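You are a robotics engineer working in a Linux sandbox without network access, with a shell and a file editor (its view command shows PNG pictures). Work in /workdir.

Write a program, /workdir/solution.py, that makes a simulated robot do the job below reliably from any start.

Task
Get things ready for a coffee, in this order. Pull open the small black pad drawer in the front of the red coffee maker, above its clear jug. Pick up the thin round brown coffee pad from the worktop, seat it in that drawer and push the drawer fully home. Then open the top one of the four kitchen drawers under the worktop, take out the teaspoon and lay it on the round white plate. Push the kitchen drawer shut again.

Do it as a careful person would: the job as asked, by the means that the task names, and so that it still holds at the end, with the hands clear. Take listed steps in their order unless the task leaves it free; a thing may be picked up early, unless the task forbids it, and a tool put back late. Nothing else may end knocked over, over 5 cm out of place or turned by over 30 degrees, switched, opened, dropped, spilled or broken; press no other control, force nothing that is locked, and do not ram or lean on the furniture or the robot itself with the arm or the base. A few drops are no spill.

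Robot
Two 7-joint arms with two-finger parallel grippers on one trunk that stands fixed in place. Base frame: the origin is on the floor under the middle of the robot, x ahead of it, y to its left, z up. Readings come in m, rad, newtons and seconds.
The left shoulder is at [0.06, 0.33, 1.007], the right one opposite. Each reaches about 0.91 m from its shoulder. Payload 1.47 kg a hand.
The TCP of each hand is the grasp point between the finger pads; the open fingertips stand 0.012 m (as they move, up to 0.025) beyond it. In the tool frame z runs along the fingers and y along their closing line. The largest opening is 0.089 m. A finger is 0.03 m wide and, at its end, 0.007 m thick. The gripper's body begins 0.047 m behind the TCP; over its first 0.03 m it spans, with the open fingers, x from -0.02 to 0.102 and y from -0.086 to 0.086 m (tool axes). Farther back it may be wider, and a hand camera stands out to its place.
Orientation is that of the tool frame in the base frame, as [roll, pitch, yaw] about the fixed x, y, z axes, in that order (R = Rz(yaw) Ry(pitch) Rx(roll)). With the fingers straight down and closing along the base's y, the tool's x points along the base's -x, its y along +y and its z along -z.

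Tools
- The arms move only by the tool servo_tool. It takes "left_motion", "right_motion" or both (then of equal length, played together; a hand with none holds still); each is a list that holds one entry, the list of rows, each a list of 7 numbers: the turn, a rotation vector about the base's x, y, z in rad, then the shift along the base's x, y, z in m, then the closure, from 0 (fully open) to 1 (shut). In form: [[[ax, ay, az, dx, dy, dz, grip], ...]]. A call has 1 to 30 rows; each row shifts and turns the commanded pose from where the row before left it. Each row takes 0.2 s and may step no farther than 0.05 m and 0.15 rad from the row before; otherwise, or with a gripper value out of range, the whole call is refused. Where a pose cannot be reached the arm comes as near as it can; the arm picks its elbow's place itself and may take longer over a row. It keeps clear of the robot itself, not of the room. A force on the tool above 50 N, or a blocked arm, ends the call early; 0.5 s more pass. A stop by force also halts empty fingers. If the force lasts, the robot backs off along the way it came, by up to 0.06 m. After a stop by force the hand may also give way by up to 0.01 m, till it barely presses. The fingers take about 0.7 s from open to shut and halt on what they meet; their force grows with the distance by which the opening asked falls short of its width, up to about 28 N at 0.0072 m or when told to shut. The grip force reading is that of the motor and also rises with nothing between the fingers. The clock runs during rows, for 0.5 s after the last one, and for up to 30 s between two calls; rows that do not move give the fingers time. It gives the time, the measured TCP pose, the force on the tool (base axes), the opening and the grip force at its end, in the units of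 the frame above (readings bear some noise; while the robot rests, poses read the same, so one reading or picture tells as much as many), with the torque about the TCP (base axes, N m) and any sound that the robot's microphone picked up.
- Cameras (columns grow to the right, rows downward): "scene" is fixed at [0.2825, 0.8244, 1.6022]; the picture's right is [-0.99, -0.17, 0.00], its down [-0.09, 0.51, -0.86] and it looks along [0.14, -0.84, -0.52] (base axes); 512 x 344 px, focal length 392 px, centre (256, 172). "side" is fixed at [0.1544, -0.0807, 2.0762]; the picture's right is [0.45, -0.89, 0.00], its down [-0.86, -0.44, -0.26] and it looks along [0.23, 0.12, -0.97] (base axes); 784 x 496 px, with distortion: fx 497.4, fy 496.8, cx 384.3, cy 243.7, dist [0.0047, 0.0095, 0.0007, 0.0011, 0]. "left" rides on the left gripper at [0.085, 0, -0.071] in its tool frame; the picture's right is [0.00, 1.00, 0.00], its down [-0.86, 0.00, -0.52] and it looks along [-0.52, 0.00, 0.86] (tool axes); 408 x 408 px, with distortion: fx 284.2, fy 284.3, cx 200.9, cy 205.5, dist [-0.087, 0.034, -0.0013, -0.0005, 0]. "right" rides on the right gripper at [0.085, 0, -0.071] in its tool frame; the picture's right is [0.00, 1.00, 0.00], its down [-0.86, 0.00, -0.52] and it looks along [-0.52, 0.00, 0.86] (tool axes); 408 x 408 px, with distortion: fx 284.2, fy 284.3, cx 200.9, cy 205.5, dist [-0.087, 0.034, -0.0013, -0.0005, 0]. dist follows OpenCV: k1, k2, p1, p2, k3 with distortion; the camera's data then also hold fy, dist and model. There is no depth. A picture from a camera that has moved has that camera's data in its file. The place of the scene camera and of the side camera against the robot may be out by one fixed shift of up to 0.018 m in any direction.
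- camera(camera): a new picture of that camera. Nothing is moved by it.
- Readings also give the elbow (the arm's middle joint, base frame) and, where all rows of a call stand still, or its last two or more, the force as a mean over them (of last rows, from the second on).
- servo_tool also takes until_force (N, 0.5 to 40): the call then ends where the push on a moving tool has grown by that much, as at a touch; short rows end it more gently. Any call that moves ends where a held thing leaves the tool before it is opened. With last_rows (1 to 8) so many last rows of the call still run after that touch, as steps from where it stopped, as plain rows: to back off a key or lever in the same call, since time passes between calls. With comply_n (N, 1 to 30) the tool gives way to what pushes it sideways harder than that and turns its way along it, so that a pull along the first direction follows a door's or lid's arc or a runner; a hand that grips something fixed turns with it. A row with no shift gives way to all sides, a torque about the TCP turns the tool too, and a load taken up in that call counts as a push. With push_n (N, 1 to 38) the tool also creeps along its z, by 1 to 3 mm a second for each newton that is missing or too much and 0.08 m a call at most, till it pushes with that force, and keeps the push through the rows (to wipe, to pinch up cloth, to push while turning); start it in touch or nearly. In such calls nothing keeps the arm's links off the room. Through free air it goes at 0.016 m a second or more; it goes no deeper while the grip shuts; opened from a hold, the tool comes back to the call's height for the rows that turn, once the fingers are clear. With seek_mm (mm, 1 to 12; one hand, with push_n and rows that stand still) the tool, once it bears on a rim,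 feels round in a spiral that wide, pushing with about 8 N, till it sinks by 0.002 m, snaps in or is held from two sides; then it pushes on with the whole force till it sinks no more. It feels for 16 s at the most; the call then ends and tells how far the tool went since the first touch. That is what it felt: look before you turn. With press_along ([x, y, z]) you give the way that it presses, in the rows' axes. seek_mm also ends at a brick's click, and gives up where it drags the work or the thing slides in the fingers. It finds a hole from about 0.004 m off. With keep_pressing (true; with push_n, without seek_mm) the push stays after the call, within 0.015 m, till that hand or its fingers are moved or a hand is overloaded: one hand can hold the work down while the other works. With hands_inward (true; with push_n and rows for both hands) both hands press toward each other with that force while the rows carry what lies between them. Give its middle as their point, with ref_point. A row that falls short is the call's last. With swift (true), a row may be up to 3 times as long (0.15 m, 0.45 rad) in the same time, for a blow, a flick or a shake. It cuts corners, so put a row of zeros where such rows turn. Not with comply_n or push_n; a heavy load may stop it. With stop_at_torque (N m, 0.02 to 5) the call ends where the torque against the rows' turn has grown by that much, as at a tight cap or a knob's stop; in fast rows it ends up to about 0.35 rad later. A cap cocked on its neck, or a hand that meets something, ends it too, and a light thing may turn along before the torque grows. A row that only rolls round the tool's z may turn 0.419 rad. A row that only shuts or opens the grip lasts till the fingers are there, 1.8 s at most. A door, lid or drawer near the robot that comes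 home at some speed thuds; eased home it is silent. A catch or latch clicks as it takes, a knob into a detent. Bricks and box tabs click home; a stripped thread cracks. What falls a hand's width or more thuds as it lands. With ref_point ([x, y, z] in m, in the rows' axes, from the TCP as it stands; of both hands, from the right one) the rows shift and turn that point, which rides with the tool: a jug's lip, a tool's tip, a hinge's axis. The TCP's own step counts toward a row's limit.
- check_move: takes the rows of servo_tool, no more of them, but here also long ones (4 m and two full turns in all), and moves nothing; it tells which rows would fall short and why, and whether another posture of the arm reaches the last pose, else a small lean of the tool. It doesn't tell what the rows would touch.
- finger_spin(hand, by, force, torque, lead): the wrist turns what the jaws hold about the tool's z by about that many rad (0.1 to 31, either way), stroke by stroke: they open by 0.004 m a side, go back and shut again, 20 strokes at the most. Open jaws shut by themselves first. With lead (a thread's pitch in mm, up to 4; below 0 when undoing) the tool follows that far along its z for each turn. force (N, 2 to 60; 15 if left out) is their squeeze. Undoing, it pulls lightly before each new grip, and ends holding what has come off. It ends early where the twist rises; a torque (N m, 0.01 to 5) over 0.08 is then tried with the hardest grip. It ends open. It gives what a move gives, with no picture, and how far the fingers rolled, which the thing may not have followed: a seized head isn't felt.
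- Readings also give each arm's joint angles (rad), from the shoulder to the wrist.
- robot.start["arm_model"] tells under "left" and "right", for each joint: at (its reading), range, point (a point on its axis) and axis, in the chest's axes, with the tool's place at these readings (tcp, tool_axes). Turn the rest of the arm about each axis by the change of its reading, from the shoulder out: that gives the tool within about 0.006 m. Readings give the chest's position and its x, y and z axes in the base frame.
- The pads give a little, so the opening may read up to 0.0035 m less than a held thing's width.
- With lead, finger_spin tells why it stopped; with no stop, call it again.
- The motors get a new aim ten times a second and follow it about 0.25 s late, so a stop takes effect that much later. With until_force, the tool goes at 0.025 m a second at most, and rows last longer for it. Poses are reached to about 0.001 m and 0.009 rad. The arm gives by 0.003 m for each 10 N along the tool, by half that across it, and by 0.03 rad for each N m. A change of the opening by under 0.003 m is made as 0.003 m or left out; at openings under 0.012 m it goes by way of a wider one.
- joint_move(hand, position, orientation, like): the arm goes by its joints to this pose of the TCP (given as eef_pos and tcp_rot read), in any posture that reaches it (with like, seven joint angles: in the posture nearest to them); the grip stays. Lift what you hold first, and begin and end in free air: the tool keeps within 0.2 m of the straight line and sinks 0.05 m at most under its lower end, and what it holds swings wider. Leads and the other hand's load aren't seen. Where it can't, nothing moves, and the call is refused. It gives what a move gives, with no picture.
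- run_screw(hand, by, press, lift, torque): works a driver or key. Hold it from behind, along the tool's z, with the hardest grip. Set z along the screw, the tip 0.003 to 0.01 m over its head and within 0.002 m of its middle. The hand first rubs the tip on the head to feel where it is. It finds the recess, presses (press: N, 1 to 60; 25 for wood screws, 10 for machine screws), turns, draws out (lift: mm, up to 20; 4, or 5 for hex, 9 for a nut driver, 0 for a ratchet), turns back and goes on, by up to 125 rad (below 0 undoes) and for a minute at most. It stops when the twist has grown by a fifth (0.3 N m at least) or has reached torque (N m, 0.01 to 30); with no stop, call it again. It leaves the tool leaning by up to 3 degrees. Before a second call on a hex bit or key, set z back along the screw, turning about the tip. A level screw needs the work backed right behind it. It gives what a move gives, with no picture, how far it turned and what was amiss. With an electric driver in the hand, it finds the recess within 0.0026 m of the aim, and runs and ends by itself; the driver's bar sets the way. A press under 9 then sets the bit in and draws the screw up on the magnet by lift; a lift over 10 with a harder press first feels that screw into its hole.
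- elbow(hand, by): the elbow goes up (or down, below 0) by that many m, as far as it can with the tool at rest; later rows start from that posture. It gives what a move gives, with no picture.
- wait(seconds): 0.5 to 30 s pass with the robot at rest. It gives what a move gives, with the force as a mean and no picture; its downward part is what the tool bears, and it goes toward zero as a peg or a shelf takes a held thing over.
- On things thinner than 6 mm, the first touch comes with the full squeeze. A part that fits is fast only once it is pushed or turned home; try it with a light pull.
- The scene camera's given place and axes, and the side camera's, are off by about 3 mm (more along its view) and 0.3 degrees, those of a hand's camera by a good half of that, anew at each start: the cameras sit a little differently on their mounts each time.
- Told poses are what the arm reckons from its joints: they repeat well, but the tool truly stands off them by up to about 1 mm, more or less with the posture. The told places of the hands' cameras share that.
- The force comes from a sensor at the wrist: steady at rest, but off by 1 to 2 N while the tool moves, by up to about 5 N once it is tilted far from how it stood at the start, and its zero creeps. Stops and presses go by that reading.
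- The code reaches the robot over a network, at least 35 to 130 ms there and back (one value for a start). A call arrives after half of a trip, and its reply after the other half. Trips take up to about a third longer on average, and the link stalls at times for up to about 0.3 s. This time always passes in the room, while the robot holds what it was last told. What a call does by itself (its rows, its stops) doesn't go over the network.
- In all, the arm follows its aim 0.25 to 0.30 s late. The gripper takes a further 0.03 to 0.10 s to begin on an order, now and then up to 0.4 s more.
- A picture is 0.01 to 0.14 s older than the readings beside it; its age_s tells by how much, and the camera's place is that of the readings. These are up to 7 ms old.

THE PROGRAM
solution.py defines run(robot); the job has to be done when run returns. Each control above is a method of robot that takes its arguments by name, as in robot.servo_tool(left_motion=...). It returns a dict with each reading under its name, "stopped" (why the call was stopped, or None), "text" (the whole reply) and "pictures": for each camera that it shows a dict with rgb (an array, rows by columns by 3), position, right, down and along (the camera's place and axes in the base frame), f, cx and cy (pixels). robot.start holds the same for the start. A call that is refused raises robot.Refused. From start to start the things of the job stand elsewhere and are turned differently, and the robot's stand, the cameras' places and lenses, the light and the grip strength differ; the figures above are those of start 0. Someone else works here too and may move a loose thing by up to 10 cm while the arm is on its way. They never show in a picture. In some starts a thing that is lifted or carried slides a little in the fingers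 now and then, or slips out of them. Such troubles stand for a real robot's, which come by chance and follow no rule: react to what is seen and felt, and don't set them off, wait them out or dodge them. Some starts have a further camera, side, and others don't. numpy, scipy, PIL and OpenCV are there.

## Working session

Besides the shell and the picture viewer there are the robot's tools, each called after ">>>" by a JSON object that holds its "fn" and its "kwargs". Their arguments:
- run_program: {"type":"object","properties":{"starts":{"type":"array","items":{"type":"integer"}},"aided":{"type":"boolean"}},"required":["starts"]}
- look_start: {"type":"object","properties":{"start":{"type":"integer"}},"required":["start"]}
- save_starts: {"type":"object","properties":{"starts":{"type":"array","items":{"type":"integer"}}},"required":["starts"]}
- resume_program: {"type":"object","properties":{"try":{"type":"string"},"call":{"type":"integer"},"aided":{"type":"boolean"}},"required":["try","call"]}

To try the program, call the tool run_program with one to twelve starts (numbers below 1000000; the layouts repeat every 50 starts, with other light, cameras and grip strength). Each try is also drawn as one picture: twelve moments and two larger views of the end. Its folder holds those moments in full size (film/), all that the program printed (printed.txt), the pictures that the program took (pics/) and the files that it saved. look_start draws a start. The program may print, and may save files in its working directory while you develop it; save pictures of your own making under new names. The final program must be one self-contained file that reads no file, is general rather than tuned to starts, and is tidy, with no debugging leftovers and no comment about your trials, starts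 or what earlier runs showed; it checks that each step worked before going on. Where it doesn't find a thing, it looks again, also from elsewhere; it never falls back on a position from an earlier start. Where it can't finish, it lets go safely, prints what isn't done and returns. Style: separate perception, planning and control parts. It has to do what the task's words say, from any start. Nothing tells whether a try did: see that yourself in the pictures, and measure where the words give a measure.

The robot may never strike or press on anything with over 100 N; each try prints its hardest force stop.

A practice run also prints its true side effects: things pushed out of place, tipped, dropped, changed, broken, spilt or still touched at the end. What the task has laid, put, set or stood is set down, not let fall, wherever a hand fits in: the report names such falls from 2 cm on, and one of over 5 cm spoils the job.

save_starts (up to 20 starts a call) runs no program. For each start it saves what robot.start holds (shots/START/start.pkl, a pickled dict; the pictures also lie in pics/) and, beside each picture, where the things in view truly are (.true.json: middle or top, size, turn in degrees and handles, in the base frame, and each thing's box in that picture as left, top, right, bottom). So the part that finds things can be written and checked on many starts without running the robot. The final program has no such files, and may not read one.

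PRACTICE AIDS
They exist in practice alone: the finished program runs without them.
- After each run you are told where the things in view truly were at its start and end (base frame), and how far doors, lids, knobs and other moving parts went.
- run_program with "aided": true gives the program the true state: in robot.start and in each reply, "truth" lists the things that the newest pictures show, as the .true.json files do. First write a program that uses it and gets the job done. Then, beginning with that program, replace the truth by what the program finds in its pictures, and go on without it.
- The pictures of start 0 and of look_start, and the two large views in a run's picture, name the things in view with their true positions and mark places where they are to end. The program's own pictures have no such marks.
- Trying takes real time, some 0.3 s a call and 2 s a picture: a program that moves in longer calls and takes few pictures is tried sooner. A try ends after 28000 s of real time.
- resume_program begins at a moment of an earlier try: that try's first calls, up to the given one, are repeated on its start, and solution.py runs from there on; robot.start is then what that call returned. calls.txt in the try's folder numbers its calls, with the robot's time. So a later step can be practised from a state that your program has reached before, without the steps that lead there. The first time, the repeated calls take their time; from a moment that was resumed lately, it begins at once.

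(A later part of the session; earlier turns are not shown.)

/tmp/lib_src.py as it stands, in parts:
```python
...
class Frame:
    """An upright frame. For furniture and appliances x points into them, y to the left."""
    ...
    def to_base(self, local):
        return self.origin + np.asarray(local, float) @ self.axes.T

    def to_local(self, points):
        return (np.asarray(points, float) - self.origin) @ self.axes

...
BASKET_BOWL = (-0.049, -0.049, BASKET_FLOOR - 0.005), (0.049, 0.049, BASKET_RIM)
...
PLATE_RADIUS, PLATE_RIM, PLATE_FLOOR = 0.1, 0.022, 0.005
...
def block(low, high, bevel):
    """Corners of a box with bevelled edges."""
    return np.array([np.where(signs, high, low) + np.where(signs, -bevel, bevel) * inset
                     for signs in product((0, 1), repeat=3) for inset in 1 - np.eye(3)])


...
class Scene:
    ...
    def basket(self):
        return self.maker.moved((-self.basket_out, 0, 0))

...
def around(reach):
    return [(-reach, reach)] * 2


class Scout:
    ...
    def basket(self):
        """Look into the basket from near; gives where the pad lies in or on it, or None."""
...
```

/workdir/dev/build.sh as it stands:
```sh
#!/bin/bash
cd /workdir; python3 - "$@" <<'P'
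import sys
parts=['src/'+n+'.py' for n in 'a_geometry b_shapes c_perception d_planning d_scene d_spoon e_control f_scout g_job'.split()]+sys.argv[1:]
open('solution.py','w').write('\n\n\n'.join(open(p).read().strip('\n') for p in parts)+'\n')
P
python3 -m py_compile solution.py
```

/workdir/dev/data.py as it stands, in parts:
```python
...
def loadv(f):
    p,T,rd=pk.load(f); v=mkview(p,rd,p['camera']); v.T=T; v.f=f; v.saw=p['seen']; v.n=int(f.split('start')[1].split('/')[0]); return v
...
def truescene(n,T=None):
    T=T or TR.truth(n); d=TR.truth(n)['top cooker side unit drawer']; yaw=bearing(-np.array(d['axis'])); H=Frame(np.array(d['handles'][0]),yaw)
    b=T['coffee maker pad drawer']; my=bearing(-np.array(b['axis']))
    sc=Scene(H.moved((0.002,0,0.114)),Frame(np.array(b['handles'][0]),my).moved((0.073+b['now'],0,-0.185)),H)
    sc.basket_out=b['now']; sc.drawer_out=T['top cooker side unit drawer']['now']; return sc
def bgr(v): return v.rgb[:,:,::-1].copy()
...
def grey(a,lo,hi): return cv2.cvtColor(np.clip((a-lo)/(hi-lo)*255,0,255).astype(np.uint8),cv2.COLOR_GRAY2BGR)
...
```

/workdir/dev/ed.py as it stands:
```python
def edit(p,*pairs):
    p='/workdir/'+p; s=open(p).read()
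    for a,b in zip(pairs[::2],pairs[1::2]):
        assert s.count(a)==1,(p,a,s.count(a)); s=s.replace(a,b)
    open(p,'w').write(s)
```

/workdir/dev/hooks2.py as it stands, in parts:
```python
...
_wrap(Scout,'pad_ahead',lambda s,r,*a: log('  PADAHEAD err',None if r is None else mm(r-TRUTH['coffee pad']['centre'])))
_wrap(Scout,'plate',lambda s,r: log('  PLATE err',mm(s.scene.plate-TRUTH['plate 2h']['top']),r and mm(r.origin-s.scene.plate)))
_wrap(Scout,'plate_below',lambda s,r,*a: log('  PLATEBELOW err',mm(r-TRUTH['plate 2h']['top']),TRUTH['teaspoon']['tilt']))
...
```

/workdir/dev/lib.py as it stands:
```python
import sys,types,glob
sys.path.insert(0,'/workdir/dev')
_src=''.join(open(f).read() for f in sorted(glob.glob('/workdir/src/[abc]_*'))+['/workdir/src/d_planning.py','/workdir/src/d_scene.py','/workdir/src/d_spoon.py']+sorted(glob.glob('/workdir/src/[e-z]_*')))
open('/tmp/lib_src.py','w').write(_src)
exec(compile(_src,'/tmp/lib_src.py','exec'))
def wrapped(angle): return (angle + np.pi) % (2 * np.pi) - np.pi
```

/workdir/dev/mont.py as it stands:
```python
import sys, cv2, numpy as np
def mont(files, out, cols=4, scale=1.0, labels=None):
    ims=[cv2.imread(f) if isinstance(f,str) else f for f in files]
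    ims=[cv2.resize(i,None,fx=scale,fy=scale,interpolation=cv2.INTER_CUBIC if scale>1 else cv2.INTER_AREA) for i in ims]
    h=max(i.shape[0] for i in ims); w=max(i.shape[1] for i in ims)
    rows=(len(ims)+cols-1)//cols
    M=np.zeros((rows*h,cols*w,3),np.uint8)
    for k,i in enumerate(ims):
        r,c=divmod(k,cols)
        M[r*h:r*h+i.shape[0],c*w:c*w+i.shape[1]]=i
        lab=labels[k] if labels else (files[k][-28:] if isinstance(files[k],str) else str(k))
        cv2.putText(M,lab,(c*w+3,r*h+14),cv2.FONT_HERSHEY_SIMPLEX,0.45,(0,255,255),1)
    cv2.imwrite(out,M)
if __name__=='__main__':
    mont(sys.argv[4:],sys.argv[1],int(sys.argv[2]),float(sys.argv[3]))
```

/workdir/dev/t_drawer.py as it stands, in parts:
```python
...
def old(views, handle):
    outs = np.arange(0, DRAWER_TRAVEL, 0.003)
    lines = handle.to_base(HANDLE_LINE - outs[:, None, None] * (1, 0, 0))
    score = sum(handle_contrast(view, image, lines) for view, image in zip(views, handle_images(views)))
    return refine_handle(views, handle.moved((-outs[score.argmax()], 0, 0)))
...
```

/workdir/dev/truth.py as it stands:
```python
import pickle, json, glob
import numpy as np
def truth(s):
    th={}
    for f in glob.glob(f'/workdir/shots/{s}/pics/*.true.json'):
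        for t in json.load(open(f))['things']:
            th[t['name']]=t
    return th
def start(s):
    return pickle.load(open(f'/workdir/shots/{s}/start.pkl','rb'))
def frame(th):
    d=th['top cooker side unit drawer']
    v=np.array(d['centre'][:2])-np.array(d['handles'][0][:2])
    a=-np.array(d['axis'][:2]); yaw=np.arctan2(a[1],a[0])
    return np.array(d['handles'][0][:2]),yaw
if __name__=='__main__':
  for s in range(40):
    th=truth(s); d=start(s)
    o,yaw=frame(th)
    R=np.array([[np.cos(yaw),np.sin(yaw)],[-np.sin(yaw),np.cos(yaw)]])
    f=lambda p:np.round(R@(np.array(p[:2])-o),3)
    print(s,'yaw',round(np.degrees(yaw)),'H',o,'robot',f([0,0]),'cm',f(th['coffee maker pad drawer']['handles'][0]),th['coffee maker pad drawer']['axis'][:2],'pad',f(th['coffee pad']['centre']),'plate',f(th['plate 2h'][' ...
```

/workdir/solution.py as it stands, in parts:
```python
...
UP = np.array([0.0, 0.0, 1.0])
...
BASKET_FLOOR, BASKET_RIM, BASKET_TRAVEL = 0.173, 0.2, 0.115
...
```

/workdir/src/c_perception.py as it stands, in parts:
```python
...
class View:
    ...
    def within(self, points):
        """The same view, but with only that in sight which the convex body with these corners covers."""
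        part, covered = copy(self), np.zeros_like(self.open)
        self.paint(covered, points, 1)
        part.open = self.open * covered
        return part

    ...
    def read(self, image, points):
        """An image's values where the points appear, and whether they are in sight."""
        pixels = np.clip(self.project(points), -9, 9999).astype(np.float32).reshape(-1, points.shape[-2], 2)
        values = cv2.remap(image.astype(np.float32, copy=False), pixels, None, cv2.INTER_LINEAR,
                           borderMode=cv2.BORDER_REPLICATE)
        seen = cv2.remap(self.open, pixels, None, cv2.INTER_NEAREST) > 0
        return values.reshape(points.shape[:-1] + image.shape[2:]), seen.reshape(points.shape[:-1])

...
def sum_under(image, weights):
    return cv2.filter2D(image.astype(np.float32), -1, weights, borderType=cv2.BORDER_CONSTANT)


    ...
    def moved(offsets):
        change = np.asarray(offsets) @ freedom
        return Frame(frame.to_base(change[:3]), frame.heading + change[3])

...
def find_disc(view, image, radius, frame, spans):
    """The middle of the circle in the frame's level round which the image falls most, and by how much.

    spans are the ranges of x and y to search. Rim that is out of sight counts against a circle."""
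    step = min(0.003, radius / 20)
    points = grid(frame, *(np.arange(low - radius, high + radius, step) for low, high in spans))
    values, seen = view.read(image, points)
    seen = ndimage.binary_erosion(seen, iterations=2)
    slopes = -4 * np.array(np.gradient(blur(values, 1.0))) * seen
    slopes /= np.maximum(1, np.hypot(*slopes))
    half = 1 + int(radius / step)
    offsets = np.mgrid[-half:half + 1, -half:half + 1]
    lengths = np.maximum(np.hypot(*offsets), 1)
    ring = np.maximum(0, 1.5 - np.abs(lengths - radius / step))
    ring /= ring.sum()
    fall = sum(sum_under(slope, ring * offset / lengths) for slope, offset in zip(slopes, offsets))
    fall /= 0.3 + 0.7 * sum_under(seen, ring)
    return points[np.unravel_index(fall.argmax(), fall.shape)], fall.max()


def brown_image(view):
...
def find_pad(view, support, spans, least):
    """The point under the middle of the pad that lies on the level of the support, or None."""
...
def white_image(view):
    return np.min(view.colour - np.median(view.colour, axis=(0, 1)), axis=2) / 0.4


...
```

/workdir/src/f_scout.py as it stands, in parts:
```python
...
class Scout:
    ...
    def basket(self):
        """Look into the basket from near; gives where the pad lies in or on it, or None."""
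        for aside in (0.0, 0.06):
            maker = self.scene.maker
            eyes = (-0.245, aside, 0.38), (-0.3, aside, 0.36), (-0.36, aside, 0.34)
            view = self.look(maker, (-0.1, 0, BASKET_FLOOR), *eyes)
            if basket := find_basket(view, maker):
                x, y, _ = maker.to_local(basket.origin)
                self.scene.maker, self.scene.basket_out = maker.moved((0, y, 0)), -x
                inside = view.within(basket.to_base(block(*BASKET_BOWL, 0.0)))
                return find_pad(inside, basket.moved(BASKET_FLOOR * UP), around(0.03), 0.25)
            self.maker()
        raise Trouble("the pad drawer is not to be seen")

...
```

```bash
cd /workdir && dev/build.sh && cat > dev/t_below.py <<'E'
from data import *
import os
out=[]
fs=sorted(glob.glob('/workdir/runs/*/*platebelow.pkl'))
for f in fs:
    try: v=loadv(f)
    except Exception as e: print(f,'ERR',repr(e)); continue
    T=v.T
    if 'plate 2h' not in T: print(f,'noplate'); continue
    top=np.array(T['plate 2h']['top'])
    sc=truescene(v.n%50)
    w=Frame(np.append(top[:2],sc.kitchen.origin[2]),sc.kitchen.heading)
    im=white_image(v)
    m,fall=find_disc(v,im,PLATE_RADIUS,w.moved((0,0,PLATE_RIM)),around(0.12))
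    m2,fall2=find_disc(v,im,PLATE_RADIUS,w.moved((0,0,PLATE_RIM)),around(0.01))
    ring=w.to_base(np.array([(PLATE_RADIUS*np.cos(a),PLATE_RADIUS*np.sin(a),PLATE_RIM) for a in np.linspace(0,6.28,100)]))
    seen=v.read(im,ring)[1].mean()
    print(f[14:],v.cam,'err',np.round(1000*(m-top)[:2]),'fall',round(float(fall),2),'true',round(float(fall2),2),'seen',round(seen,2),'***' if np.linalg.norm((m-top)[:2])>0.02 else '')
E
cd dev && python3 t_below.py
```

```text
017_start0/19_platebelow.pkl right err [2. 8.] fall 0.61 true 0.61 seen 0.63 
017_start14/19_platebelow.pkl right err [8. 5.] fall 0.48 true 0.48 seen 0.39 
018_start16/21_platebelow.pkl left err [ 5. -1.] fall 0.46 true 0.51 seen 0.64 
018_start18/19_platebelow.pkl right err [ 2. -7.] fall 0.56 true 0.54 seen 0.66 
018_start19/19_platebelow.pkl right err [-10.  -4.] fall 0.56 true 0.58 seen 0.76 
018_start20/19_platebelow.pkl right err [-13.   8.] fall 0.45 true 0.46 seen 0.59 
018_start21/19_platebelow.pkl right err [-4.  5.] fall 0.57 true 0.58 seen 0.49 
018_start22/21_platebelow.pkl right err [8. 8.] fall 0.47 true 0.48 seen 0.43 
018_start24/21_platebelow.pkl right err [-1. -1.] fall 0.76 true 0.74 seen 0.78 
018_start5/19_platebelow.pkl left err [-13. -13.] fall 0.55 true 0.55 seen 0.38 
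018_start8/19_platebelow.pkl right err [-1.  5.] fall 0.75 true 0.76 seen 0.74 
019_start25/19_platebelow.pkl right err [-4. -1.] fall 0.77 true 0.75 seen 0.7 
019_start26/19_platebelow.pkl right err [-1.  2.] fall 0.63 true 0.64 seen 0.64 
019_start27/21_platebelow.pkl left err [-7.  2.] fall 0.71 true 0.7 seen 0.76 
019_start28/19_platebelow.pkl right err [-13.   2.] fall 0.48 true 0.49 seen 0.39 
019_start28/26_platebelow.pkl right err [-4. -4.] fall 0.6 true 0.59 seen 0.76 
019_start29/19_platebelow.pkl right err [-10.  14.] fall 0.56 true 0.55 seen 0.4 
031_start1/23_platebelow.pkl right err [5. 6.] fall 0.53 true 0.53 seen 0.69 
031_start23/19_platebelow.pkl right err [ -4. -13.] fall 0.57 true 0.57 seen 0.37 
031_start3/23_platebelow.pkl right err [-13. -10.] fall 0.47 true 0.46 seen 0.33 
031_start4/21_platebelow.pkl right err [3. 4.] fall 0.72 true 0.73 seen 0.65 
032_start56/19_platebelow.pkl right err [-7. -1.] fall 0.62 true 0.6 seen 0.75 
032_start57/21_platebelow.pkl right err [-1.  2.] fall 0.32 true 0.33 seen 0.18 
032_start59/19_platebelow.pkl right err [-1.  2.] fall 0.54 true 0.55 seen 0.5 
032_start66/21_platebelow.pkl right err [2. 2.] fall 0.71 true 0.73 seen 0.72 
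032_start72/21_platebelow.pkl left err [-4.  5.] fall 0.52 true 0.49 seen 0.78 
032_start74/21_platebelow.pkl right err [-4. 11.] fall 0.58 true 0.58 seen 0.58 
032_start77/21_platebelow.pkl right err [-1. 11.] fall 0.52 true 0.53 seen 0.44 
032_start78/19_platebelow.pkl right err [-13.   5.] fall 0.48 true 0.49 seen 0.37 
033_start10/35_platebelow.pkl right err [-4.  5.] fall 0.49 true 0.49 seen 0.78 
033_start15/31_platebelow.pkl left err [2. 2.] fall 0.58 true 0.57 seen 0.85 
033_start57/19_platebelow.pkl right err [2. 2.] fall 0.51 true 0.54 seen 0.76 
035_start11/19_platebelow.pkl right err [-1. -1.] fall 0.52 true 0.53 seen 0.71 
035_start12/15_platebelow.pkl right err [-1.  2.] fall 0.86 true 0.85 seen 0.86 
035_start13/18_platebelow.pkl right err [-1.  2.] fall 0.72 true 0.72 seen 0.74 
035_start15/15_platebelow.pkl right err [-1. -1.] fall 0.7 true 0.69 seen 0.85 
035_start18/17_platebelow.pkl left err [2. 2.] fall 0.8 true 0.8 seen 0.73 
036_start17/15_platebelow.pkl right err [-1.  2.] fall 0.66 true 0.66 seen 0.86 
036_start17/17_platebelow.pkl right err [ 5. -7.] fall 0.57 true 0.56 seen 0.67 
036_start30/22_platebelow.pkl right err [ 2. -1.] fall 0.75 true 0.73 seen 0.77 
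036_start31/22_platebelow.pkl right err [-1.  2.] fall 0.79 true 0.84 seen 0.86 
036_start33/19_platebelow.pkl right err [-4. -1.] fall 0.47 true 0.48 seen 0.76 
036_start34/22_platebelow.pkl left err [2. 8.] fall 0.4 true 0.42 seen 0.73 
036_start36/19_platebelow.pkl right err [2. 2.] fall 0.61 true 0.6 seen 0.86 
036_start37/23_platebelow.pkl right err [-1.  2.] fall 0.73 true 0.73 seen 0.63 
036_start38/21_platebelow.pkl right err [-7.  5.] fall 0.55 true 0.53 seen 0.69 
036_start39/19_platebelow.pkl left err [2. 2.] fall 0.66 true 0.67 seen 0.86 
037_start51/26_platebelow.pkl right err [ 1. -2.] fall 0.61 true 0.58 seen 0.86 
037_start53/24_platebelow.pkl right err [-6. -8.] fall 0.44 true 0.45 seen 0.52 
037_start54/21_platebelow.pkl right err [1. 2.] fall 0.75 true 0.73 seen 0.65 
038_start100/19_platebelow.pkl left err [ 5. -4.] fall 0.53 true 0.5 seen 0.73 
038_start102/21_platebelow.pkl right err [-1.  2.] fall 0.6 true 0.62 seen 0.72 
038_start103/23_platebelow.pkl right err [ 2. -4.] fall 0.58 true 0.58 seen 0.74 
038_start104/21_platebelow.pkl right err [1. 2.] fall 0.7 true 0.67 seen 0.7 
038_start105/21_platebelow.pkl left err [ 5. -1.] fall 0.48 true 0.48 seen 0.73 
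038_start106/19_platebelow.pkl right err [-4. -1.] fall 0.59 true 0.61 seen 0.86 
038_start107/19_platebelow.pkl right err [-7. -7.] fall 0.35 true 0.39 seen 0.72 
038_start107/20_platebelow.pkl scene err [2. 2.] fall 0.79 true 0.78 seen 1.0 
038_start108/19_platebelow.pkl right err [-1.  2.] fall 0.68 true 0.68 seen 0.74 
038_start109/19_platebelow.pkl right err [ 2. -1.] fall 0.52 true 0.54 seen 0.73 
040_start101/21_platebelow.pkl right err [1. 2.] fall 0.76 true 0.77 seen 0.86 
040_start110/21_platebelow.pkl right err [-4. -4.] fall 0.48 true 0.49 seen 0.73 
040_start111/22_platebelow.pkl right err [-4.  8.] fall 0.4 true 0.39 seen 0.52 
040_start111/23_platebelow.pkl scene err [ 65. 122.] fall 0.17 true 0.03 seen 1.0 ***
040_start111/24_platebelow.pkl side err [  2. 146.] fall 0.45 true 0.32 seen 1.0 ***
040_start111/25_platebelow.pkl right err [-7.  8.] fall 0.7 true 0.66 seen 0.59 
040_start112/19_platebelow.pkl right err [-1. -4.] fall 0.76 true 0.79 seen 0.86 
040_start113/30_platebelow.pkl right err [-10.  -1.] fall 0.41 true 0.41 seen 0.69 
040_start114/19_platebelow.pkl right err [-7. -1.] fall 0.63 true 0.62 seen 0.71 
040_start115/19_platebelow.pkl right err [-7. -1.] fall 0.4 true 0.41 seen 0.7 
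040_start116/22_platebelow.pkl right err [2. 2.] fall 0.61 true 0.62 seen 0.86 
040_start117/21_platebelow.pkl right err [-7.  5.] fall 0.48 true 0.5 seen 0.71 
040_start118/22_platebelow.pkl right err [-4. -1.] fall 0.6 true 0.6 seen 0.86 
040_start119/19_platebelow.pkl right err [ 2. -1.] fall 0.8 true 0.81 seen 0.86 
040_start120/19_platebelow.pkl right err [-4. -4.] fall 0.61 true 0.61 seen 0.69 
041_start121/22_platebelow.pkl right err [-7.  8.] fall 0.49 true 0.48 seen 0.76 
041_start122/21_platebelow.pkl right err [ 2. -1.] fall 0.8 true 0.79 seen 0.71 
041_start123/19_platebelow.pkl right err [-1. -1.] fall 0.75 true 0.75 seen 0.69 
041_start124/21_platebelow.pkl right err [-1.  2.] fall 0.76 true 0.76 seen 0.86 
041_start125/19_platebelow.pkl right err [-7. -1.] fall 0.66 true 0.62 seen 0.78 
041_start126/22_platebelow.pkl right err [-10.  -4.] fall 0.42 true 0.45 seen 0.74 
041_start127/21_platebelow.pkl right err [ 2. -1.] fall 0.69 true 0.67 seen 0.88 
041_start128/19_platebelow.pkl right err [-4. -1.] fall 0.73 true 0.73 seen 0.61 
041_start129/21_platebelow.pkl right err [2. 5.] fall 0.58 true 0.55 seen 0.73 
041_start130/21_platebelow.pkl right err [ 2. -4.] fall 0.73 true 0.73 seen 0.68 
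041_start131/19_platebelow.pkl right err [ 5. -1.] fall 0.48 true 0.48 seen 0.71 
042_start133/19_platebelow.pkl right err [-4. -1.] fall 0.61 true 0.62 seen 0.82 
042_start134/24_platebelow.pkl right err [-1. -1.] fall 0.52 true 0.52 seen 0.85 
042_start136/20_platebelow.pkl right err [-1. -1.] fall 0.4 true 0.42 seen 0.86 
042_start136/21_platebelow.pkl scene err [14.  2.] fall 0.67 true 0.61 seen 1.0 
042_start137/21_platebelow.pkl right err [-7. -1.] fall 0.61 true 0.62 seen 0.72 
042_start138/21_platebelow.pkl right err [-4.  2.] fall 0.71 true 0.72 seen 0.69 
042_start139/19_platebelow.pkl left err [ 2. -1.] fall 0.71 true 0.72 seen 0.86 
042_start151/30_platebelow.pkl right err [1. 2.] fall 0.8 true 0.82 seen 0.74 
042_start153/24_platebelow.pkl right err [-2. -4.] fall 0.4 true 0.41 seen 0.52 
042_start154/21_platebelow.pkl right err [3. 0.] fall 0.64 true 0.65 seen 0.65 
042_start201/33_platebelow.pkl right err [3. 0.] fall 0.65 true 0.64 seen 0.74 
042_start203/28_platebelow.pkl right err [-6. -4.] fall 0.56 true 0.53 seen 0.47 
042_start204/21_platebelow.pkl right err [-1.  0.] fall 0.7 true 0.73 seen 0.65 
046_start47/19_platebelow.pkl right err [185.  17.] fall 0.29 true 0.26 seen 0.77 ***
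046_start47/20_platebelow.pkl scene err [ -1. -25.] fall 0.94 true 0.88 seen 1.0 ***
047_start44/26_platebelow.pkl left err [ 2. -1.] fall 0.65 true 0.67 seen 0.72 
059_start35/27_platebelow.pkl right err [11.  4.] fall 0.48 true 0.49 seen 0.79 
059_start40/35_platebelow.pkl right err [ 2. -8.] fall 0.43 true 0.45 seen 0.82 
062_start1001/30_platebelow.pkl right err [ 1. -2.] fall 0.59 true 0.63 seen 0.87 
062_start1003/24_platebelow.pkl right err [-2.  1.] fall 0.79 true 0.79 seen 0.76 
062_start1004/21_platebelow.pkl right err [3. 0.] fall 0.5 true 0.53 seen 0.86 
062_start1006/22_platebelow.pkl right err [-1.  2.] fall 0.59 true 0.59 seen 0.85 
062_start1009/19_platebelow.pkl right err [-1. -1.] fall 0.54 true 0.57 seen 0.73 
062_start1013/19_platebelow.pkl right err [ 2. -1.] fall 0.56 true 0.54 seen 0.86 
062_start1016/22_platebelow.pkl right err [ 5. -1.] fall 0.56 true 0.58 seen 0.76 
062_start1023/19_platebelow.pkl right err [-4. -4.] fall 0.73 true 0.73 seen 0.67 
062_start1033/19_platebelow.pkl right err [-4. -1.] fall 0.61 true 0.61 seen 0.82 
062_start1040/23_platebelow.pkl right err [0. 3.] fall 0.74 true 0.76 seen 0.86 
062_start1044/22_platebelow.pkl left err [-1. -1.] fall 0.5 true 0.52 seen 0.53 
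062_start1047/26_platebelow.pkl right err [ 2. -1.] fall 0.58 true 0.56 seen 0.86 
063_start1100/41_platebelow.pkl right err [-1.  2.] fall 0.48 true 0.49 seen 0.77 
063_start1102/21_platebelow.pkl right err [-7.  2.] fall 0.44 true 0.43 seen 0.73 
063_start1110/23_platebelow.pkl right err [ 2. -1.] fall 0.82 true 0.8 seen 0.87 
063_start1111/22_platebelow.pkl right err [2. 2.] fall 0.56 true 0.55 seen 0.61 
063_start1112/19_platebelow.pkl right err [-4. -1.] fall 0.49 true 0.49 seen 0.73 
063_start1114/19_platebelow.pkl right err [-7. -4.] fall 0.55 true 0.52 seen 0.69 
063_start1115/19_platebelow.pkl right err [ 5. -7.] fall 0.38 true 0.42 seen 0.7 
063_start1115/20_platebelow.pkl scene err [ 14. -16.] fall 0.61 true 0.52 seen 1.0 ***
063_start1117/19_platebelow.pkl right err [ 2. -4.] fall 0.45 true 0.47 seen 0.85 
063_start1118/19_platebelow.pkl right err [-4. -1.] fall 0.59 true 0.56 seen 0.85 
063_start1121/19_platebelow.pkl right err [-7.  5.] fall 0.55 true 0.55 seen 0.78 
063_start1122/21_platebelow.pkl left err [2. 2.] fall 0.61 true 0.59 seen 0.85 
063_start1124/24_platebelow.pkl right err [2. 2.] fall 0.63 true 0.62 seen 0.85 
064_start1100/25_platebelow.pkl left err [ 5. -1.] fall 0.48 true 0.48 seen 0.76 
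067_start1225/19_platebelow.pkl right err [-4. -1.] fall 0.67 true 0.66 seen 0.76 
067_start1226/19_platebelow.pkl right err [-1.  2.] fall 0.63 true 0.62 seen 0.74 
067_start1229/24_platebelow.pkl right err [2. 2.] fall 0.76 true 0.76 seen 0.72 
067_start1231/19_platebelow.pkl right err [5. 2.] fall 0.59 true 0.59 seen 0.69 
067_start1234/24_platebelow.pkl right err [ 2. -1.] fall 0.56 true 0.55 seen 0.85 
067_start1237/21_platebelow.pkl right err [-4. 11.] fall 0.61 true 0.64 seen 0.72 
067_start1238/21_platebelow.pkl right err [2. 2.] fall 0.83 true 0.82 seen 0.76 
067_start1239/19_platebelow.pkl left err [ 8. -4.] fall 0.45 true 0.45 seen 0.86 
067_start1241/19_platebelow.pkl right err [-4. -4.] fall 0.49 true 0.54 seen 0.86 
067_start1242/22_platebelow.pkl right err [203.  20.] fall 0.41 true 0.42 seen 0.52 ***
067_start1242/23_platebelow.pkl right err [137. -82.] fall 0.2 true 0.0 seen 0.0 ***
067_start1243/19_platebelow.pkl right err [2. 2.] fall 0.64 true 0.63 seen 0.86 
067_start1245/19_platebelow.pkl right err [-1.  2.] fall 0.56 true 0.58 seen 0.72 
```

```bash
cd /workdir && cat > dev/t_x.py <<'E'
from data import *
ims=[]
for f in ['19_plate','22_platebelow','23_platebelow']:
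    v=loadv('/workdir/runs/067_start1242/'+f+'.pkl'); ims.append(bgr(v)); 
for f in ['19_plate','22_platebelow','23_platebelow']:
    v=loadv('/workdir/runs/067_start1242/'+f+'.pkl'); ims.append(grey(white_image(v)*v.open,-1,2))
cv2.imwrite('/workdir/view/below.png',np.vstack([np.hstack(ims[:3]),np.hstack(ims[3:])]))
E
cd dev && python3 t_x.py
```

```text
(no output)
```

View /workdir/view/below.png

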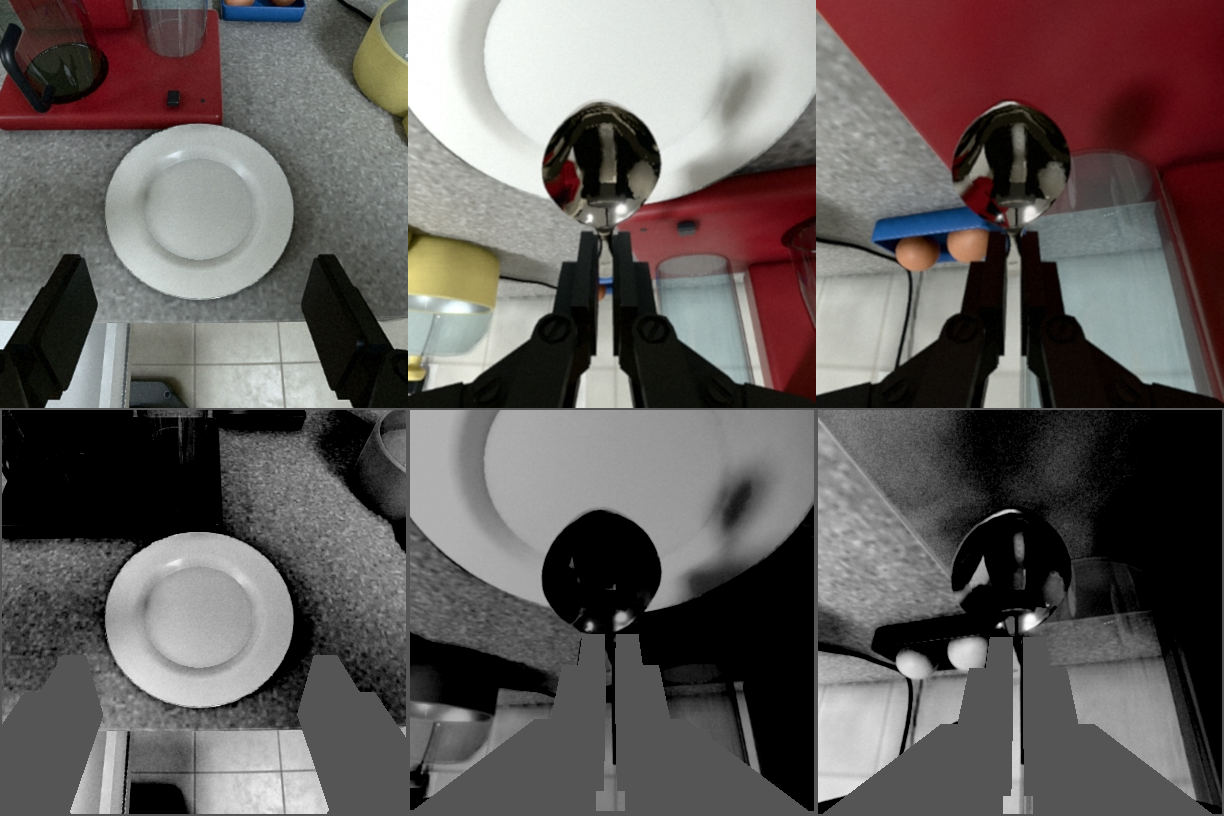

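```bash
cd /workdir && cp solution.py dev/old_sol.py && cat dev/lib.py | head -20 && python3 - <<'E'
import sys; sys.path.insert(0,'dev')
from ed import edit
edit('src/c_perception.py',
"""    fall /= 0.3 + 0.7 * sum_under(seen, ring)
    return points[np.unravel_index(fall.argmax(), fall.shape)], fall.max()
""",
"""    fall /= 0.3 + 0.7 * sum_under(seen, ring)
    points, fall = (values[half:-half, half:-half] for values in (points, fall))
    return points[np.unravel_index(fall.argmax(), fall.shape)], fall.max()
""")
edit('src/f_scout.py',"basket.moved(BASKET_FLOOR * UP), around(0.03), 0.25)","basket.moved(BASKET_FLOOR * UP), around(0.06), 0.25)")
E
dev/build.sh; cd dev; python3 t_below.py | grep -F '***'
```

```text
import sys,types,glob
sys.path.insert(0,'/workdir/dev')
_src=''.join(open(f).read() for f in sorted(glob.glob('/workdir/src/[abc]_*'))+['/workdir/src/d_planning.py','/workdir/src/d_scene.py','/workdir/src/d_spoon.py']+sorted(glob.glob('/workdir/src/[e-z]_*')))
open('/tmp/lib_src.py','w').write(_src)
exec(compile(_src,'/tmp/lib_src.py','exec'))
def wrapped(angle): return (angle + np.pi) % (2 * np.pi) - np.pi
040_start111/23_platebelow.pkl scene err [ 68. 116.] fall 0.17 true 0.02 seen 1.0 ***
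040_start111/24_platebelow.pkl side err [32. 56.] fall 0.38 true 0.3 seen 1.0 ***
046_start47/19_platebelow.pkl right err [ 83. -37.] fall 0.22 true 0.13 seen 0.77 ***
046_start47/20_platebelow.pkl scene err [ -1. -25.] fall 0.94 true 0.07 seen 1.0 ***
063_start1115/20_platebelow.pkl scene err [ 14. -16.] fall 0.61 true 0.37 seen 1.0 ***
067_start1242/23_platebelow.pkl right err [104.  53.] fall 0.18 true 0.0 seen 0.0 ***
```

```bash
cd /workdir && grep -h "PLATE err" runs/0[3-6]*/log.txt | awk '{print $3,$4,$5}' | tr -d '[],' | awk '{d=sqrt($1*$1+$2*$2); if(d>15) print}' | head; ls runs/067_start1242/; cat runs/067_start1242/printed.txt | tail -30; cat src/d_scene.py
```

```text
01_worktop.pkl
02_worktop.pkl
03_worktop.pkl
04_worktop.pkl
05_maker.pkl
06_maker.pkl
07_basket.pkl
08_pad.pkl
09_padahead.pkl
10_basket.pkl
11_maker.pkl
12_maker.pkl
13_handleviews.pkl
14_handleviews.pkl
15_plate.pkl
16_glimpses.pkl
17_glimpses.pkl
18_spoonnear.pkl
19_plate.pkl
20_spoonnear.pkl
21_spoonnear.pkl
22_platebelow.pkl
23_platebelow.pkl
24_plate.pkl
25_plate.pkl
26_spoonnear.pkl
27_plate.pkl
28_plate.pkl
29_spoonnear.pkl
30_plate.pkl
31_plate.pkl
32_spoonnear.pkl
33_plate.pkl
34_plate.pkl
35_spoonnear.pkl
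36_plate.pkl
37_plate.pkl
38_spoonnear.pkl
39_plate.pkl
40_plate.pkl
41_spoonnear.pkl
42_plate.pkl
43_plate.pkl
44_spoonnear.pkl
45_plate.pkl
46_plate.pkl
47_spoonnear.pkl
48_plate.pkl
49_plate.pkl
50_spoonnear.pkl
51_plate.pkl
52_plate.pkl
53_spoonnear.pkl
54_plate.pkl
55_plate.pkl
56_spoonnear.pkl
57_plate.pkl
58_plate.pkl
59_spoonnear.pkl
60_plate.pkl
61_plate.pkl
62_spoonnear.pkl
63_plate.pkl
64_handleviews.pkl
65_handleviews.pkl
calls.txt
film
film.png
log.txt
pics
printed.txt
solution.py
Trying to lay the teaspoon on the plate: no hand has room to get at the teaspoon.
Trying to lay the teaspoon on the plate: no hand has room to get at the teaspoon.
Trying to lay the teaspoon on the plate: no hand has room to get at the teaspoon.
Trying to lay the teaspoon on the plate: no hand has room to get at the teaspoon.
Trying to lay the teaspoon on the plate: no hand has room to get at the teaspoon.
Trying to lay the teaspoon on the plate: no hand has room to get at the teaspoon.
Trying to lay the teaspoon on the plate: no hand has room to get at the teaspoon.
Trying to lay the teaspoon on the plate: no hand has room to get at the teaspoon.
Trying to lay the teaspoon on the plate: no hand has room to get at the teaspoon.
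Trying to lay the teaspoon on the plate: no hand has room to get at the teaspoon.
Trying to lay the teaspoon on the plate: no hand has room to get at the teaspoon.
Trying to lay the teaspoon on the plate: no hand has room to get at the teaspoon.
Trying to lay the teaspoon on the plate: no hand has room to get at the teaspoon.
undone ['lay the teaspoon on the plate']
# ======================================================================================
# Planning: the scene, and the options for each step in it
# ======================================================================================

@dataclass
class Scene:
    """What has been found so far."""
    kitchen: Frame = None
    maker: Frame = None
    handle: Frame = None
    plate: np.ndarray = None  # the middle of its floor
    basket_out: float = 0.0
    drawer_out: float = 0.0

    def basket(self):
        return self.maker.moved((-self.basket_out, 0, 0))

    def drawer(self):
        return self.handle.moved((-self.drawer_out, 0, 0))

    def obstacles(self, travelling=False):
        """While the arm travels, the fingers keep clear of everything as well."""
        boxes = self.fixtures() + self.basket_boxes() + self.drawer_boxes()
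        return [replace(box, exempt=0) for box in boxes] if travelling else boxes

    def fixtures(self):
        kitchen, wide = self.kitchen, FRONT_HALF_WIDTH
        boxes = [Box(kitchen, (0, -3, -WORKTOP_THICKNESS), (1, 3, 0), FINGERTIP_BALLS),
                 Box(kitchen, (0, -3, 0), (1, 3, LOW_THINGS), FINGER_BALLS),
                 Box(kitchen, (CUPBOARD_SETBACK, -3, CUPBOARD_HEIGHT), (1, 3, 2))]
        spans = [(-3, 3)]
        if self.maker:
            place = kitchen.to_local(self.maker.origin)[1]
            spans = [(-3, place - 0.3), (place + 0.3, 3)]
            boxes += self.maker_boxes()
        boxes += [Box(kitchen, (APPLIANCE_SETBACK, low, 0), (1, high, APPLIANCE_HEIGHT)) for low, high in spans]
        if self.handle is None:
            return boxes + [Box(kitchen, (-0.015, -3, -1), (1, 3, 0))]
        return boxes + [Box(self.handle, (-0.01, -3, -1), (1, -wide, FRONT_TOP)),
                        Box(self.handle, (-0.01, wide, -1), (1, 3, FRONT_TOP)),
                        Box(self.handle, (-0.01, -wide, -1), (1, wide, -FRONT_TOP - 0.04))]

    def maker_boxes(self):
        return [Box(self.maker, *part, FINGERTIP_BALLS) for part in (MAKER_BASE, MAKER_HEAD, MAKER_JUG, MAKER_TANK)]

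    def basket_boxes(self):
        return [Box(self.basket(), *part, FINGER_BALLS) for part in (BASKET_BOWL, BASKET_TAB)] if self.maker else []

    def drawer_boxes(self):
        if self.handle is None:
            return []
        boxes = [Box(self.drawer(), *part) for part in (DRAWER_BAR, *DRAWER_WALLS)]
        return boxes + [Box(self.drawer(), *DRAWER_BOTTOM, FINGER_BALLS)]

    def screens(self, point):
        """What may hide things that lie near the point, in the drawer or on the worktop."""
        if self.in_drawer(point):
            return self.fixtures()[:1] + [Box(self.drawer(), *wall) for wall in DRAWER_WALLS]
        return self.maker_boxes() + self.basket_boxes() + self.beside(point)

    def beside(self, point):
        """The plate as an obstacle, if the point lies beside it on the worktop."""
        if self.plate is None or abs(self.kitchen.to_local(point)[2]) > PLATE_FLOOR / 2:
            return []
        half = np.array([PLATE_RADIUS, PLATE_RADIUS * np.tan(rad(15)), PLATE_RIM - PLATE_FLOOR])
        return [Box(Frame(self.plate, heading), -half, half) for heading in rad(np.arange(0, 180, 30))]

    def plate_top(self, point):
        """Points all over the plate at the height of its rim, if the point lies beside it; else none."""
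        if self.plate is None or np.linalg.norm(point - self.plate) < PLATE_RADIUS - 0.01:
            return np.empty((0, 3))
        points = grid(Frame(self.plate, 0.0), *2 * [np.arange(-PLATE_RADIUS, PLATE_RADIUS, 0.003)])
        return points[np.linalg.norm(points - self.plate, axis=-1) < PLATE_RADIUS] + (PLATE_RIM - PLATE_FLOOR) * UP

    def settled(self, spoon):
        """The spoon's frame, raised if it lies across the plate's rim."""
        radii = np.linalg.norm(spoon.to_base(SPOON_OUTLINE) - self.plate, axis=1)
        if radii.min() < PLATE_RADIUS - 0.005 < radii.max():
            return Frame(np.append(spoon.origin[:2], self.plate[2] + (PLATE_RIM - PLATE_FLOOR) / 2), spoon.heading)
        return spoon

    def spans(self, point, reach):
        """The ranges of x and y, from the point, that the drawer's floor or the worktop has within reach of it."""
        if self.in_drawer(point):
            x, y, _ = self.drawer().to_local(point)
            spans = (TRAY_FRONT - x, TRAY_BACK - x), (-TRAY_HALF_WIDTH - y, TRAY_HALF_WIDTH - y)
        else:
            spans = (-self.kitchen.to_local(point)[0], 1), (-1, 1)
        return [(max(low + 0.005, -reach), min(high - 0.005, reach)) for low, high in spans]

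    def under_basket(self, point):
        x, y, _ = self.basket().to_local(point)
        return x > TAB_END and abs(y) < 0.1

    def gap(self):
        """The width of the opening between the kitchen drawer's front and the worktop."""
        return self.drawer_out - FRONT_BACK

    def in_drawer(self, point):
        return point[2] < self.kitchen.origin[2] - WORKTOP_THICKNESS

    def too_deep(self, point):
        """How far a point in the drawer lies behind the place where a hand gets at it best."""
        return self.handle.to_local(point)[0] + min(0.1, self.gap() / 2 - 0.03) if self.in_drawer(point) else 0.0

    def ground_under(self, point):
        """Where a thing comes to lie that is let go at this point: on the worktop, or else in the drawer."""
        x, y, z = self.kitchen.to_local(point)
        return self.kitchen.to_base((x, y, 0 if x > 0 and z > 0 else TRAY_FLOOR - BAR_DEPTH))

    def drawer_room(self):
        """How far the kitchen drawer can come out before it nears the robot's own stand."""
        outs = np.arange(0.0, DRAWER_TRAVEL, 0.002)
        outline = [(FRONT_FACE, y, -FRONT_TOP) for y in np.linspace(-FRONT_HALF_WIDTH, FRONT_HALF_WIDTH, 61)]
        free = [STAND[0].distance(self.handle.moved((-out, 0, 0)).to_base(outline)).min() > 0.008 for out in outs]
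        return float(outs[np.argmin(free + [False]) - 1])


def lowest_corner(axes, width):
    """How far the lowest corner of the fingertips lies under their middle."""
    return FINGER_HALF_WIDTH * abs(axes[2, 0]) + width / 2 * abs(axes[2, 1])


def tips_at(point, axes, width):
    """The pose that has the middle of the fingertips at the point."""
    return Pose(np.asarray(point, float), axes).backed(finger_reach(width))


TIGHTEST, EASY, ROOMY = 0.003, 0.009, 0.02  # clearances of the hand


def cramp(clearance):
    """The penalty for having no more room than that."""
    return 3 * np.square(np.maximum(0, 1 - clearance / ROOMY)) + 10 * np.square(np.maximum(0, 1 - clearance / EASY))


def parking_options(hand, shoulder):
    """Poses high up and out to the side of the shoulder."""
    options = []
    for swing, roll in product((50, 70, 90), (-90, 0, 90)):
        heading = np.sign(shoulder[1]) * rad(swing)
        pose = Pose(shoulder + 0.3 * towards(heading) + 0.26 * UP, tool_axes(heading, 0, rad(roll)))
        options.append(Option(hand, [pose], FULL_OPENING, abs(swing - 70) / 40))
    return options


def viewing_options(mounts, target, eyes, heading):
    """Poses that aim a hand's camera at the target from one of the eyes; earlier eyes are better."""
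    options = []
    for (hand, mount), (rank, eye), roll in product(mounts.items(), enumerate(eyes), (0, -35, 35, 180, 145, -145)):
        along = (target - eye) / np.linalg.norm(target - eye)
        right = np.cross(towards(heading) + 0.5 * UP, along)
        right /= np.linalg.norm(right)
        axes = np.column_stack([right, np.cross(along, right), along]) @ turn("z", rad(roll)) @ mount.axes.T
        options.append(Option(hand, [Pose(eye - axes @ mount.position, axes)], FULL_OPENING,
                              0.8 * rank + abs(np.sin(rad(roll)))))
    return options


def clear_eyes(place, points, screens, asides=(0, -25, 25)):
    """Places in the frame from which a camera looks down on the points past the screens, the steepest first."""
    eyes = [0.27 * turn("z", rad(aside)) @ turn("y", rad(elevation)) @ (-1, 0, 0)
            for elevation, aside in product((68, 55, 45, 37, 30, 24, 19), asides)]
    hidden = [np.any([screen.hides(eye, points, 0.01) for screen in screens], axis=0).sum()
              for eye in place.to_base(eyes)]
    return [eyes[index] for index in np.argsort(hidden, kind="stable")[:9]]


def tab_options(scene, end):
    """Pinch the pad drawer's tab by its sides and slide it till it is that far out."""
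    options = []
    for hand, lean, roll in product(HANDS, rad([45, 60, 75]), rad([0, 180])):
        tips = np.array([TAB_ROOT - 0.005 - FINGER_HALF_WIDTH * np.cos(lean), 0, TAB_HEIGHT - 0.012 * np.cos(lean)])
        axes = tool_axes(scene.maker.heading, lean, roll)
        first, last = (tips_at(scene.maker.to_base(tips - (out, 0, 0)), axes, TAB_WIDTH)
                       for out in (scene.basket_out, end))
        options.append(Option(hand, [first.backed(0.07), first, last, last.backed(0.06)], 0.062,
                              abs(lean - rad(60)), dict(thickness=TAB_WIDTH)))
    return options


def pad_hold(point, heading, lean, roll):
    """The pose in which the fingers hold a level pad by its edge; the point is under the pad's middle."""
    axes = tool_axes(heading, lean, roll)
    ahead = FINGER_HALF_WIDTH * np.cos(lean) * min(1.0, lean / rad(25)) * 0.75
    tips = point + (lowest_corner(axes, 0) + 0.001) * UP + ahead * towards(heading)
    return tips_at(tips, axes, 2 * PAD_RADIUS)


PAD_OPENING = 0.082
PAD_RELEASE = 0.0145  # over the basket's floor: deeper down, the fingers have no room to open


def finger_room(hold, rims, widths=(2 * PAD_RADIUS, PAD_OPENING)):
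    """How far the fingers, in this pose and at these widths, stay from low things with these points on their rims."""
    balls = np.vstack([hand_balls(width)[:FINGER_BALLS] for width in widths])
    ways = hold.carry(balls[:, :3])[:, None] - rims
    return (np.linalg.norm(np.maximum(ways, (-np.inf, -np.inf, 0)), axis=-1) - balls[:, 3:]).min(initial=1.0)


def pad_options(scene, pad, rims):
    """Take the pad by its edge, and carry it up beside the basket and into it, nearly level."""
    basket, options = scene.basket(), []
    x, y, _ = basket.to_local(pad)
    corner = np.array((min(x, -0.03), np.copysign(max(abs(y), 0.16), y), 0))
    for swing, roll, lean, tip in rad(list(product(np.arange(-90, 91, 22.5), (0, 180), (25, 35, 45, 55), (0, 12)))):
        hold, low = (pad_hold(point, basket.heading + swing, lean - tip, roll)
                     for point in (pad, basket.to_base(corner + 0.06 * UP)))
        high, over, seat = (pad_hold(basket.to_base(point), basket.heading, lean, roll) for point in (
            corner + (BASKET_RIM + 0.025) * UP, (BASKET_RIM + 0.02) * UP, (BASKET_FLOOR + PAD_RELEASE) * UP))
        lifted, room = hold.shifted(0.045 * UP), finger_room(hold, rims)
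        if room > TIGHTEST:
            options += [Option(hand, [lifted, hold, lifted, low, high, over, seat], PAD_OPENING,
                               0.5 * abs(swing) + 2 * tip + lean + cramp(room)) for hand in HANDS]
    return options


def roomy_place(scene, pad, rims):
    """The place on the worktop, not far off, that the pad can slide to and that has the most room round it."""
    places = grid(Frame(pad, scene.kitchen.heading), *2 * [np.arange(-0.1, 0.101, 0.01)]).reshape(-1, 3)
    places = places[np.linalg.norm(places - pad, axis=1) > 0.025]
    ways = pad + np.linspace(0, 1, 6)[:, None, None] * (places - pad)
    room = np.linalg.norm((ways[:, :, None] - rims[::10])[..., :2], axis=-1).min(-1, initial=0.08)
    room[-1] = np.minimum(room[-1], 1.2 * scene.kitchen.to_local(places)[:, 0])
    room[-1] = np.minimum(room[-1], distances(places + BASKET_FLOOR * UP, scene.basket_boxes() + scene.maker_boxes()))
    barred = room[:-1].min(0) < min(room[0, 0], PAD_RADIUS + 0.005)
    return places[np.argmax(room[-1] - 0.2 * np.linalg.norm(places - pad, axis=1) - barred)]


def righting_options(pad, rims, goal):
    """Take a pad in this pose by the ends of its level diameter, and lay it down at the goal, as flat as may be."""
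    options, lowest = [], pad.carry(CENTRED_PAD)[:, 2].min()
    for heading, lean, aside in product(rad(np.arange(0, 360, 10)), rad([0, 20, 35]), (-0.009, 0, 0.009)):
        axes = tool_axes(heading, lean)
        tips, normal = pad.position + axes @ (aside, 0, 0.007), pad.axes[:, 2] @ axes
        if abs(normal[1]) > 0.1 or tips[2] - lowest_corner(axes, 0) < lowest - 0.002:
            continue
        slant = np.arctan(normal[0] / normal[2])
        for hand, roll in product(HANDS, rad([0, 180])):
            hold = tips_at(tips, tool_axes(heading, lean, roll), 2 * PAD_RADIUS)
            laid = tips_at(goal + 0.01 * UP, tool_axes(heading, np.clip(slant, -0.8, 0.8), roll), 2 * PAD_RADIUS)
            lifted = hold.shifted(0.045 * UP)
            options.append(Option(hand, [lifted, hold, lifted, laid.shifted(0.06 * UP), laid], PAD_OPENING,
                                  5 * abs(normal[1]) + 2 * abs(slant) - 300 * min(finger_room(hold, rims), EASY)))
    return options


def dragging_options(scene, pad, goal, rims):
    """Put the shut fingers on top of the pad, clear of the rims, and slide it to the goal."""
    spots = drum((0.0, 0.0), (0.3 * PAD_RADIUS, 0.0), (0.6 * PAD_RADIUS, 0.0))
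    room = np.linalg.norm((pad + spots[:, None] - rims)[..., :2], axis=-1).min(-1, initial=0.025)
    spot, options = spots[room.argmax()], []
    for hand, swing, lean, roll in product(HANDS, rad([-45, 0, 45]), rad([15, 35, 55]), rad([0, 180])):
        axes = tool_axes(scene.kitchen.heading + swing, lean, roll)
        ahead = FINGER_HALF_WIDTH * np.cos(lean) * towards(scene.kitchen.heading + swing)
        first, last = (tips_at(point + ahead + (PAD_THICKNESS + lowest_corner(axes, 0)) * UP, axes, 0.0)
                       for point in (pad + spot, goal + spot))
        options.append(Option(hand, [first.shifted(0.05 * UP), first, last, last.shifted(0.04 * UP)], 0.0,
                              abs(swing) + lean + cramp(finger_room(first, rims, [0.0]))))
    return options


RIM_FREE = 0.145  # from so far out on, a hand gets at the drawer's front from above
HANDLE_FREE = 0.2  # up to so far out, a hand gets at the handle from the front
WIDE_OPEN = 0.42


def handle_options(scene, end):
    """Take the drawer's handle from the front and slide it till it is that far out."""
    options = []
    for hand, lean, roll, swing in product(HANDS, rad([55, 65, 75]), rad([90, -90]), rad([-40, -20, 0, 20, 40])):
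        axes = tool_axes(scene.handle.heading, lean, roll) @ turn("y", swing)
        first, last = (Pose(scene.handle.to_base((-out, 0, 0)), axes).backed(0.004) for out in (scene.drawer_out, end))
        options.append(Option(hand, [first.backed(0.07), first, last, last.backed(0.06)], 0.04,
                              abs(swing), dict(thickness=2 * BAR_RADIUS)))
    return options


def rim_options(scene, end):
    """Take the upper edge of the drawer's front from above and slide it till it is that far out."""
    options = []
    for hand, lean, roll, along in product(HANDS, rad([-20, 0, 20]), rad([0, 180]), np.linspace(-0.18, 0.18, 7)):
        axes = tool_axes(scene.handle.heading + rad(90), lean, roll)
        first, last = (Pose(scene.handle.to_base(((FRONT_FACE + FRONT_BACK) / 2 - out, along, FRONT_TOP + 0.006)), axes)
                       for out in (scene.drawer_out, end))
        options.append(Option(hand, [first.shifted(0.08 * UP), first, last, last.shifted(0.08 * UP)], 0.045,
                              1.5 * abs(lean) + 3 * abs(along), dict(thickness=FRONT_BACK - FRONT_FACE)))
    return options
```

```bash
cd /workdir && cat > dev/t_eq.py <<'E'
from data import *
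import importlib.util
spec=importlib.util.spec_from_file_location('old','/workdir/dev/old_sol.py'); old=importlib.util.module_from_spec(spec); spec.loader.exec_module(old)
n=0;d=0
for f in sorted(glob.glob('/workdir/runs/0[4-6]*/*_basket.pkl')):
    try: v=loadv(f); sc=truescene(v.n%50,v.T)
    except Exception as e: continue
    b=sc.basket(); inside=v.within(b.to_base(block(*BASKET_BOWL,0.0)))
    a=old.find_pad(inside,b.moved(BASKET_FLOOR*UP),around(0.03),0.25); c=find_pad(inside,b.moved(BASKET_FLOOR*UP),around(0.06),0.25)
    n+=1
    if (a is None)!=(c is None) or (a is not None and np.linalg.norm(a-c)>0.002):
        d+=1; print(f,a if a is None else np.round(1000*b.to_local(a)),c if c is None else np.round(1000*b.to_local(c)),np.round(1000*b.to_local(v.T['coffee pad']['centre'])))
print(n,d)
moved=0
for f in sorted(glob.glob('/workdir/runs/0[3-6]*/*_platebelow.pkl')):
    v=loadv(f); dd=f.rsplit('/',1)[0]; g=sorted(glob.glob(dd+'/*_plate.pkl'))
    if g:
        w=loadv(g[0]); m=np.linalg.norm(np.array(w.T['plate 2h']['top'])-v.T['plate 2h']['top'])
        if m>0.01: print('plate moved',f,m)
E
cd dev && time python3 t_eq.py
```

```text
/workdir/runs/042_start204/10_basket.pkl [ -2.  -1. 173.] [ -6.  -1. 173.] [ -2.  -1. 179.]
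/workdir/runs/051_start344/35_basket.pkl [ 12.  -1. 173.] [ 12. -13. 173.] [-10.  -7. 209.]
/workdir/runs/062_start1040/10_basket.pkl [ -5.   4. 173.] [ -5.   8. 173.] [ -5.   3. 179.]
271 3
plate moved /workdir/runs/032_start57/21_platebelow.pkl 0.11960351165413163
plate moved /workdir/runs/033_start15/31_platebelow.pkl 0.010816653826391963
real	0m12.098s
user	0m10.847s
sys	0m0.577s
```

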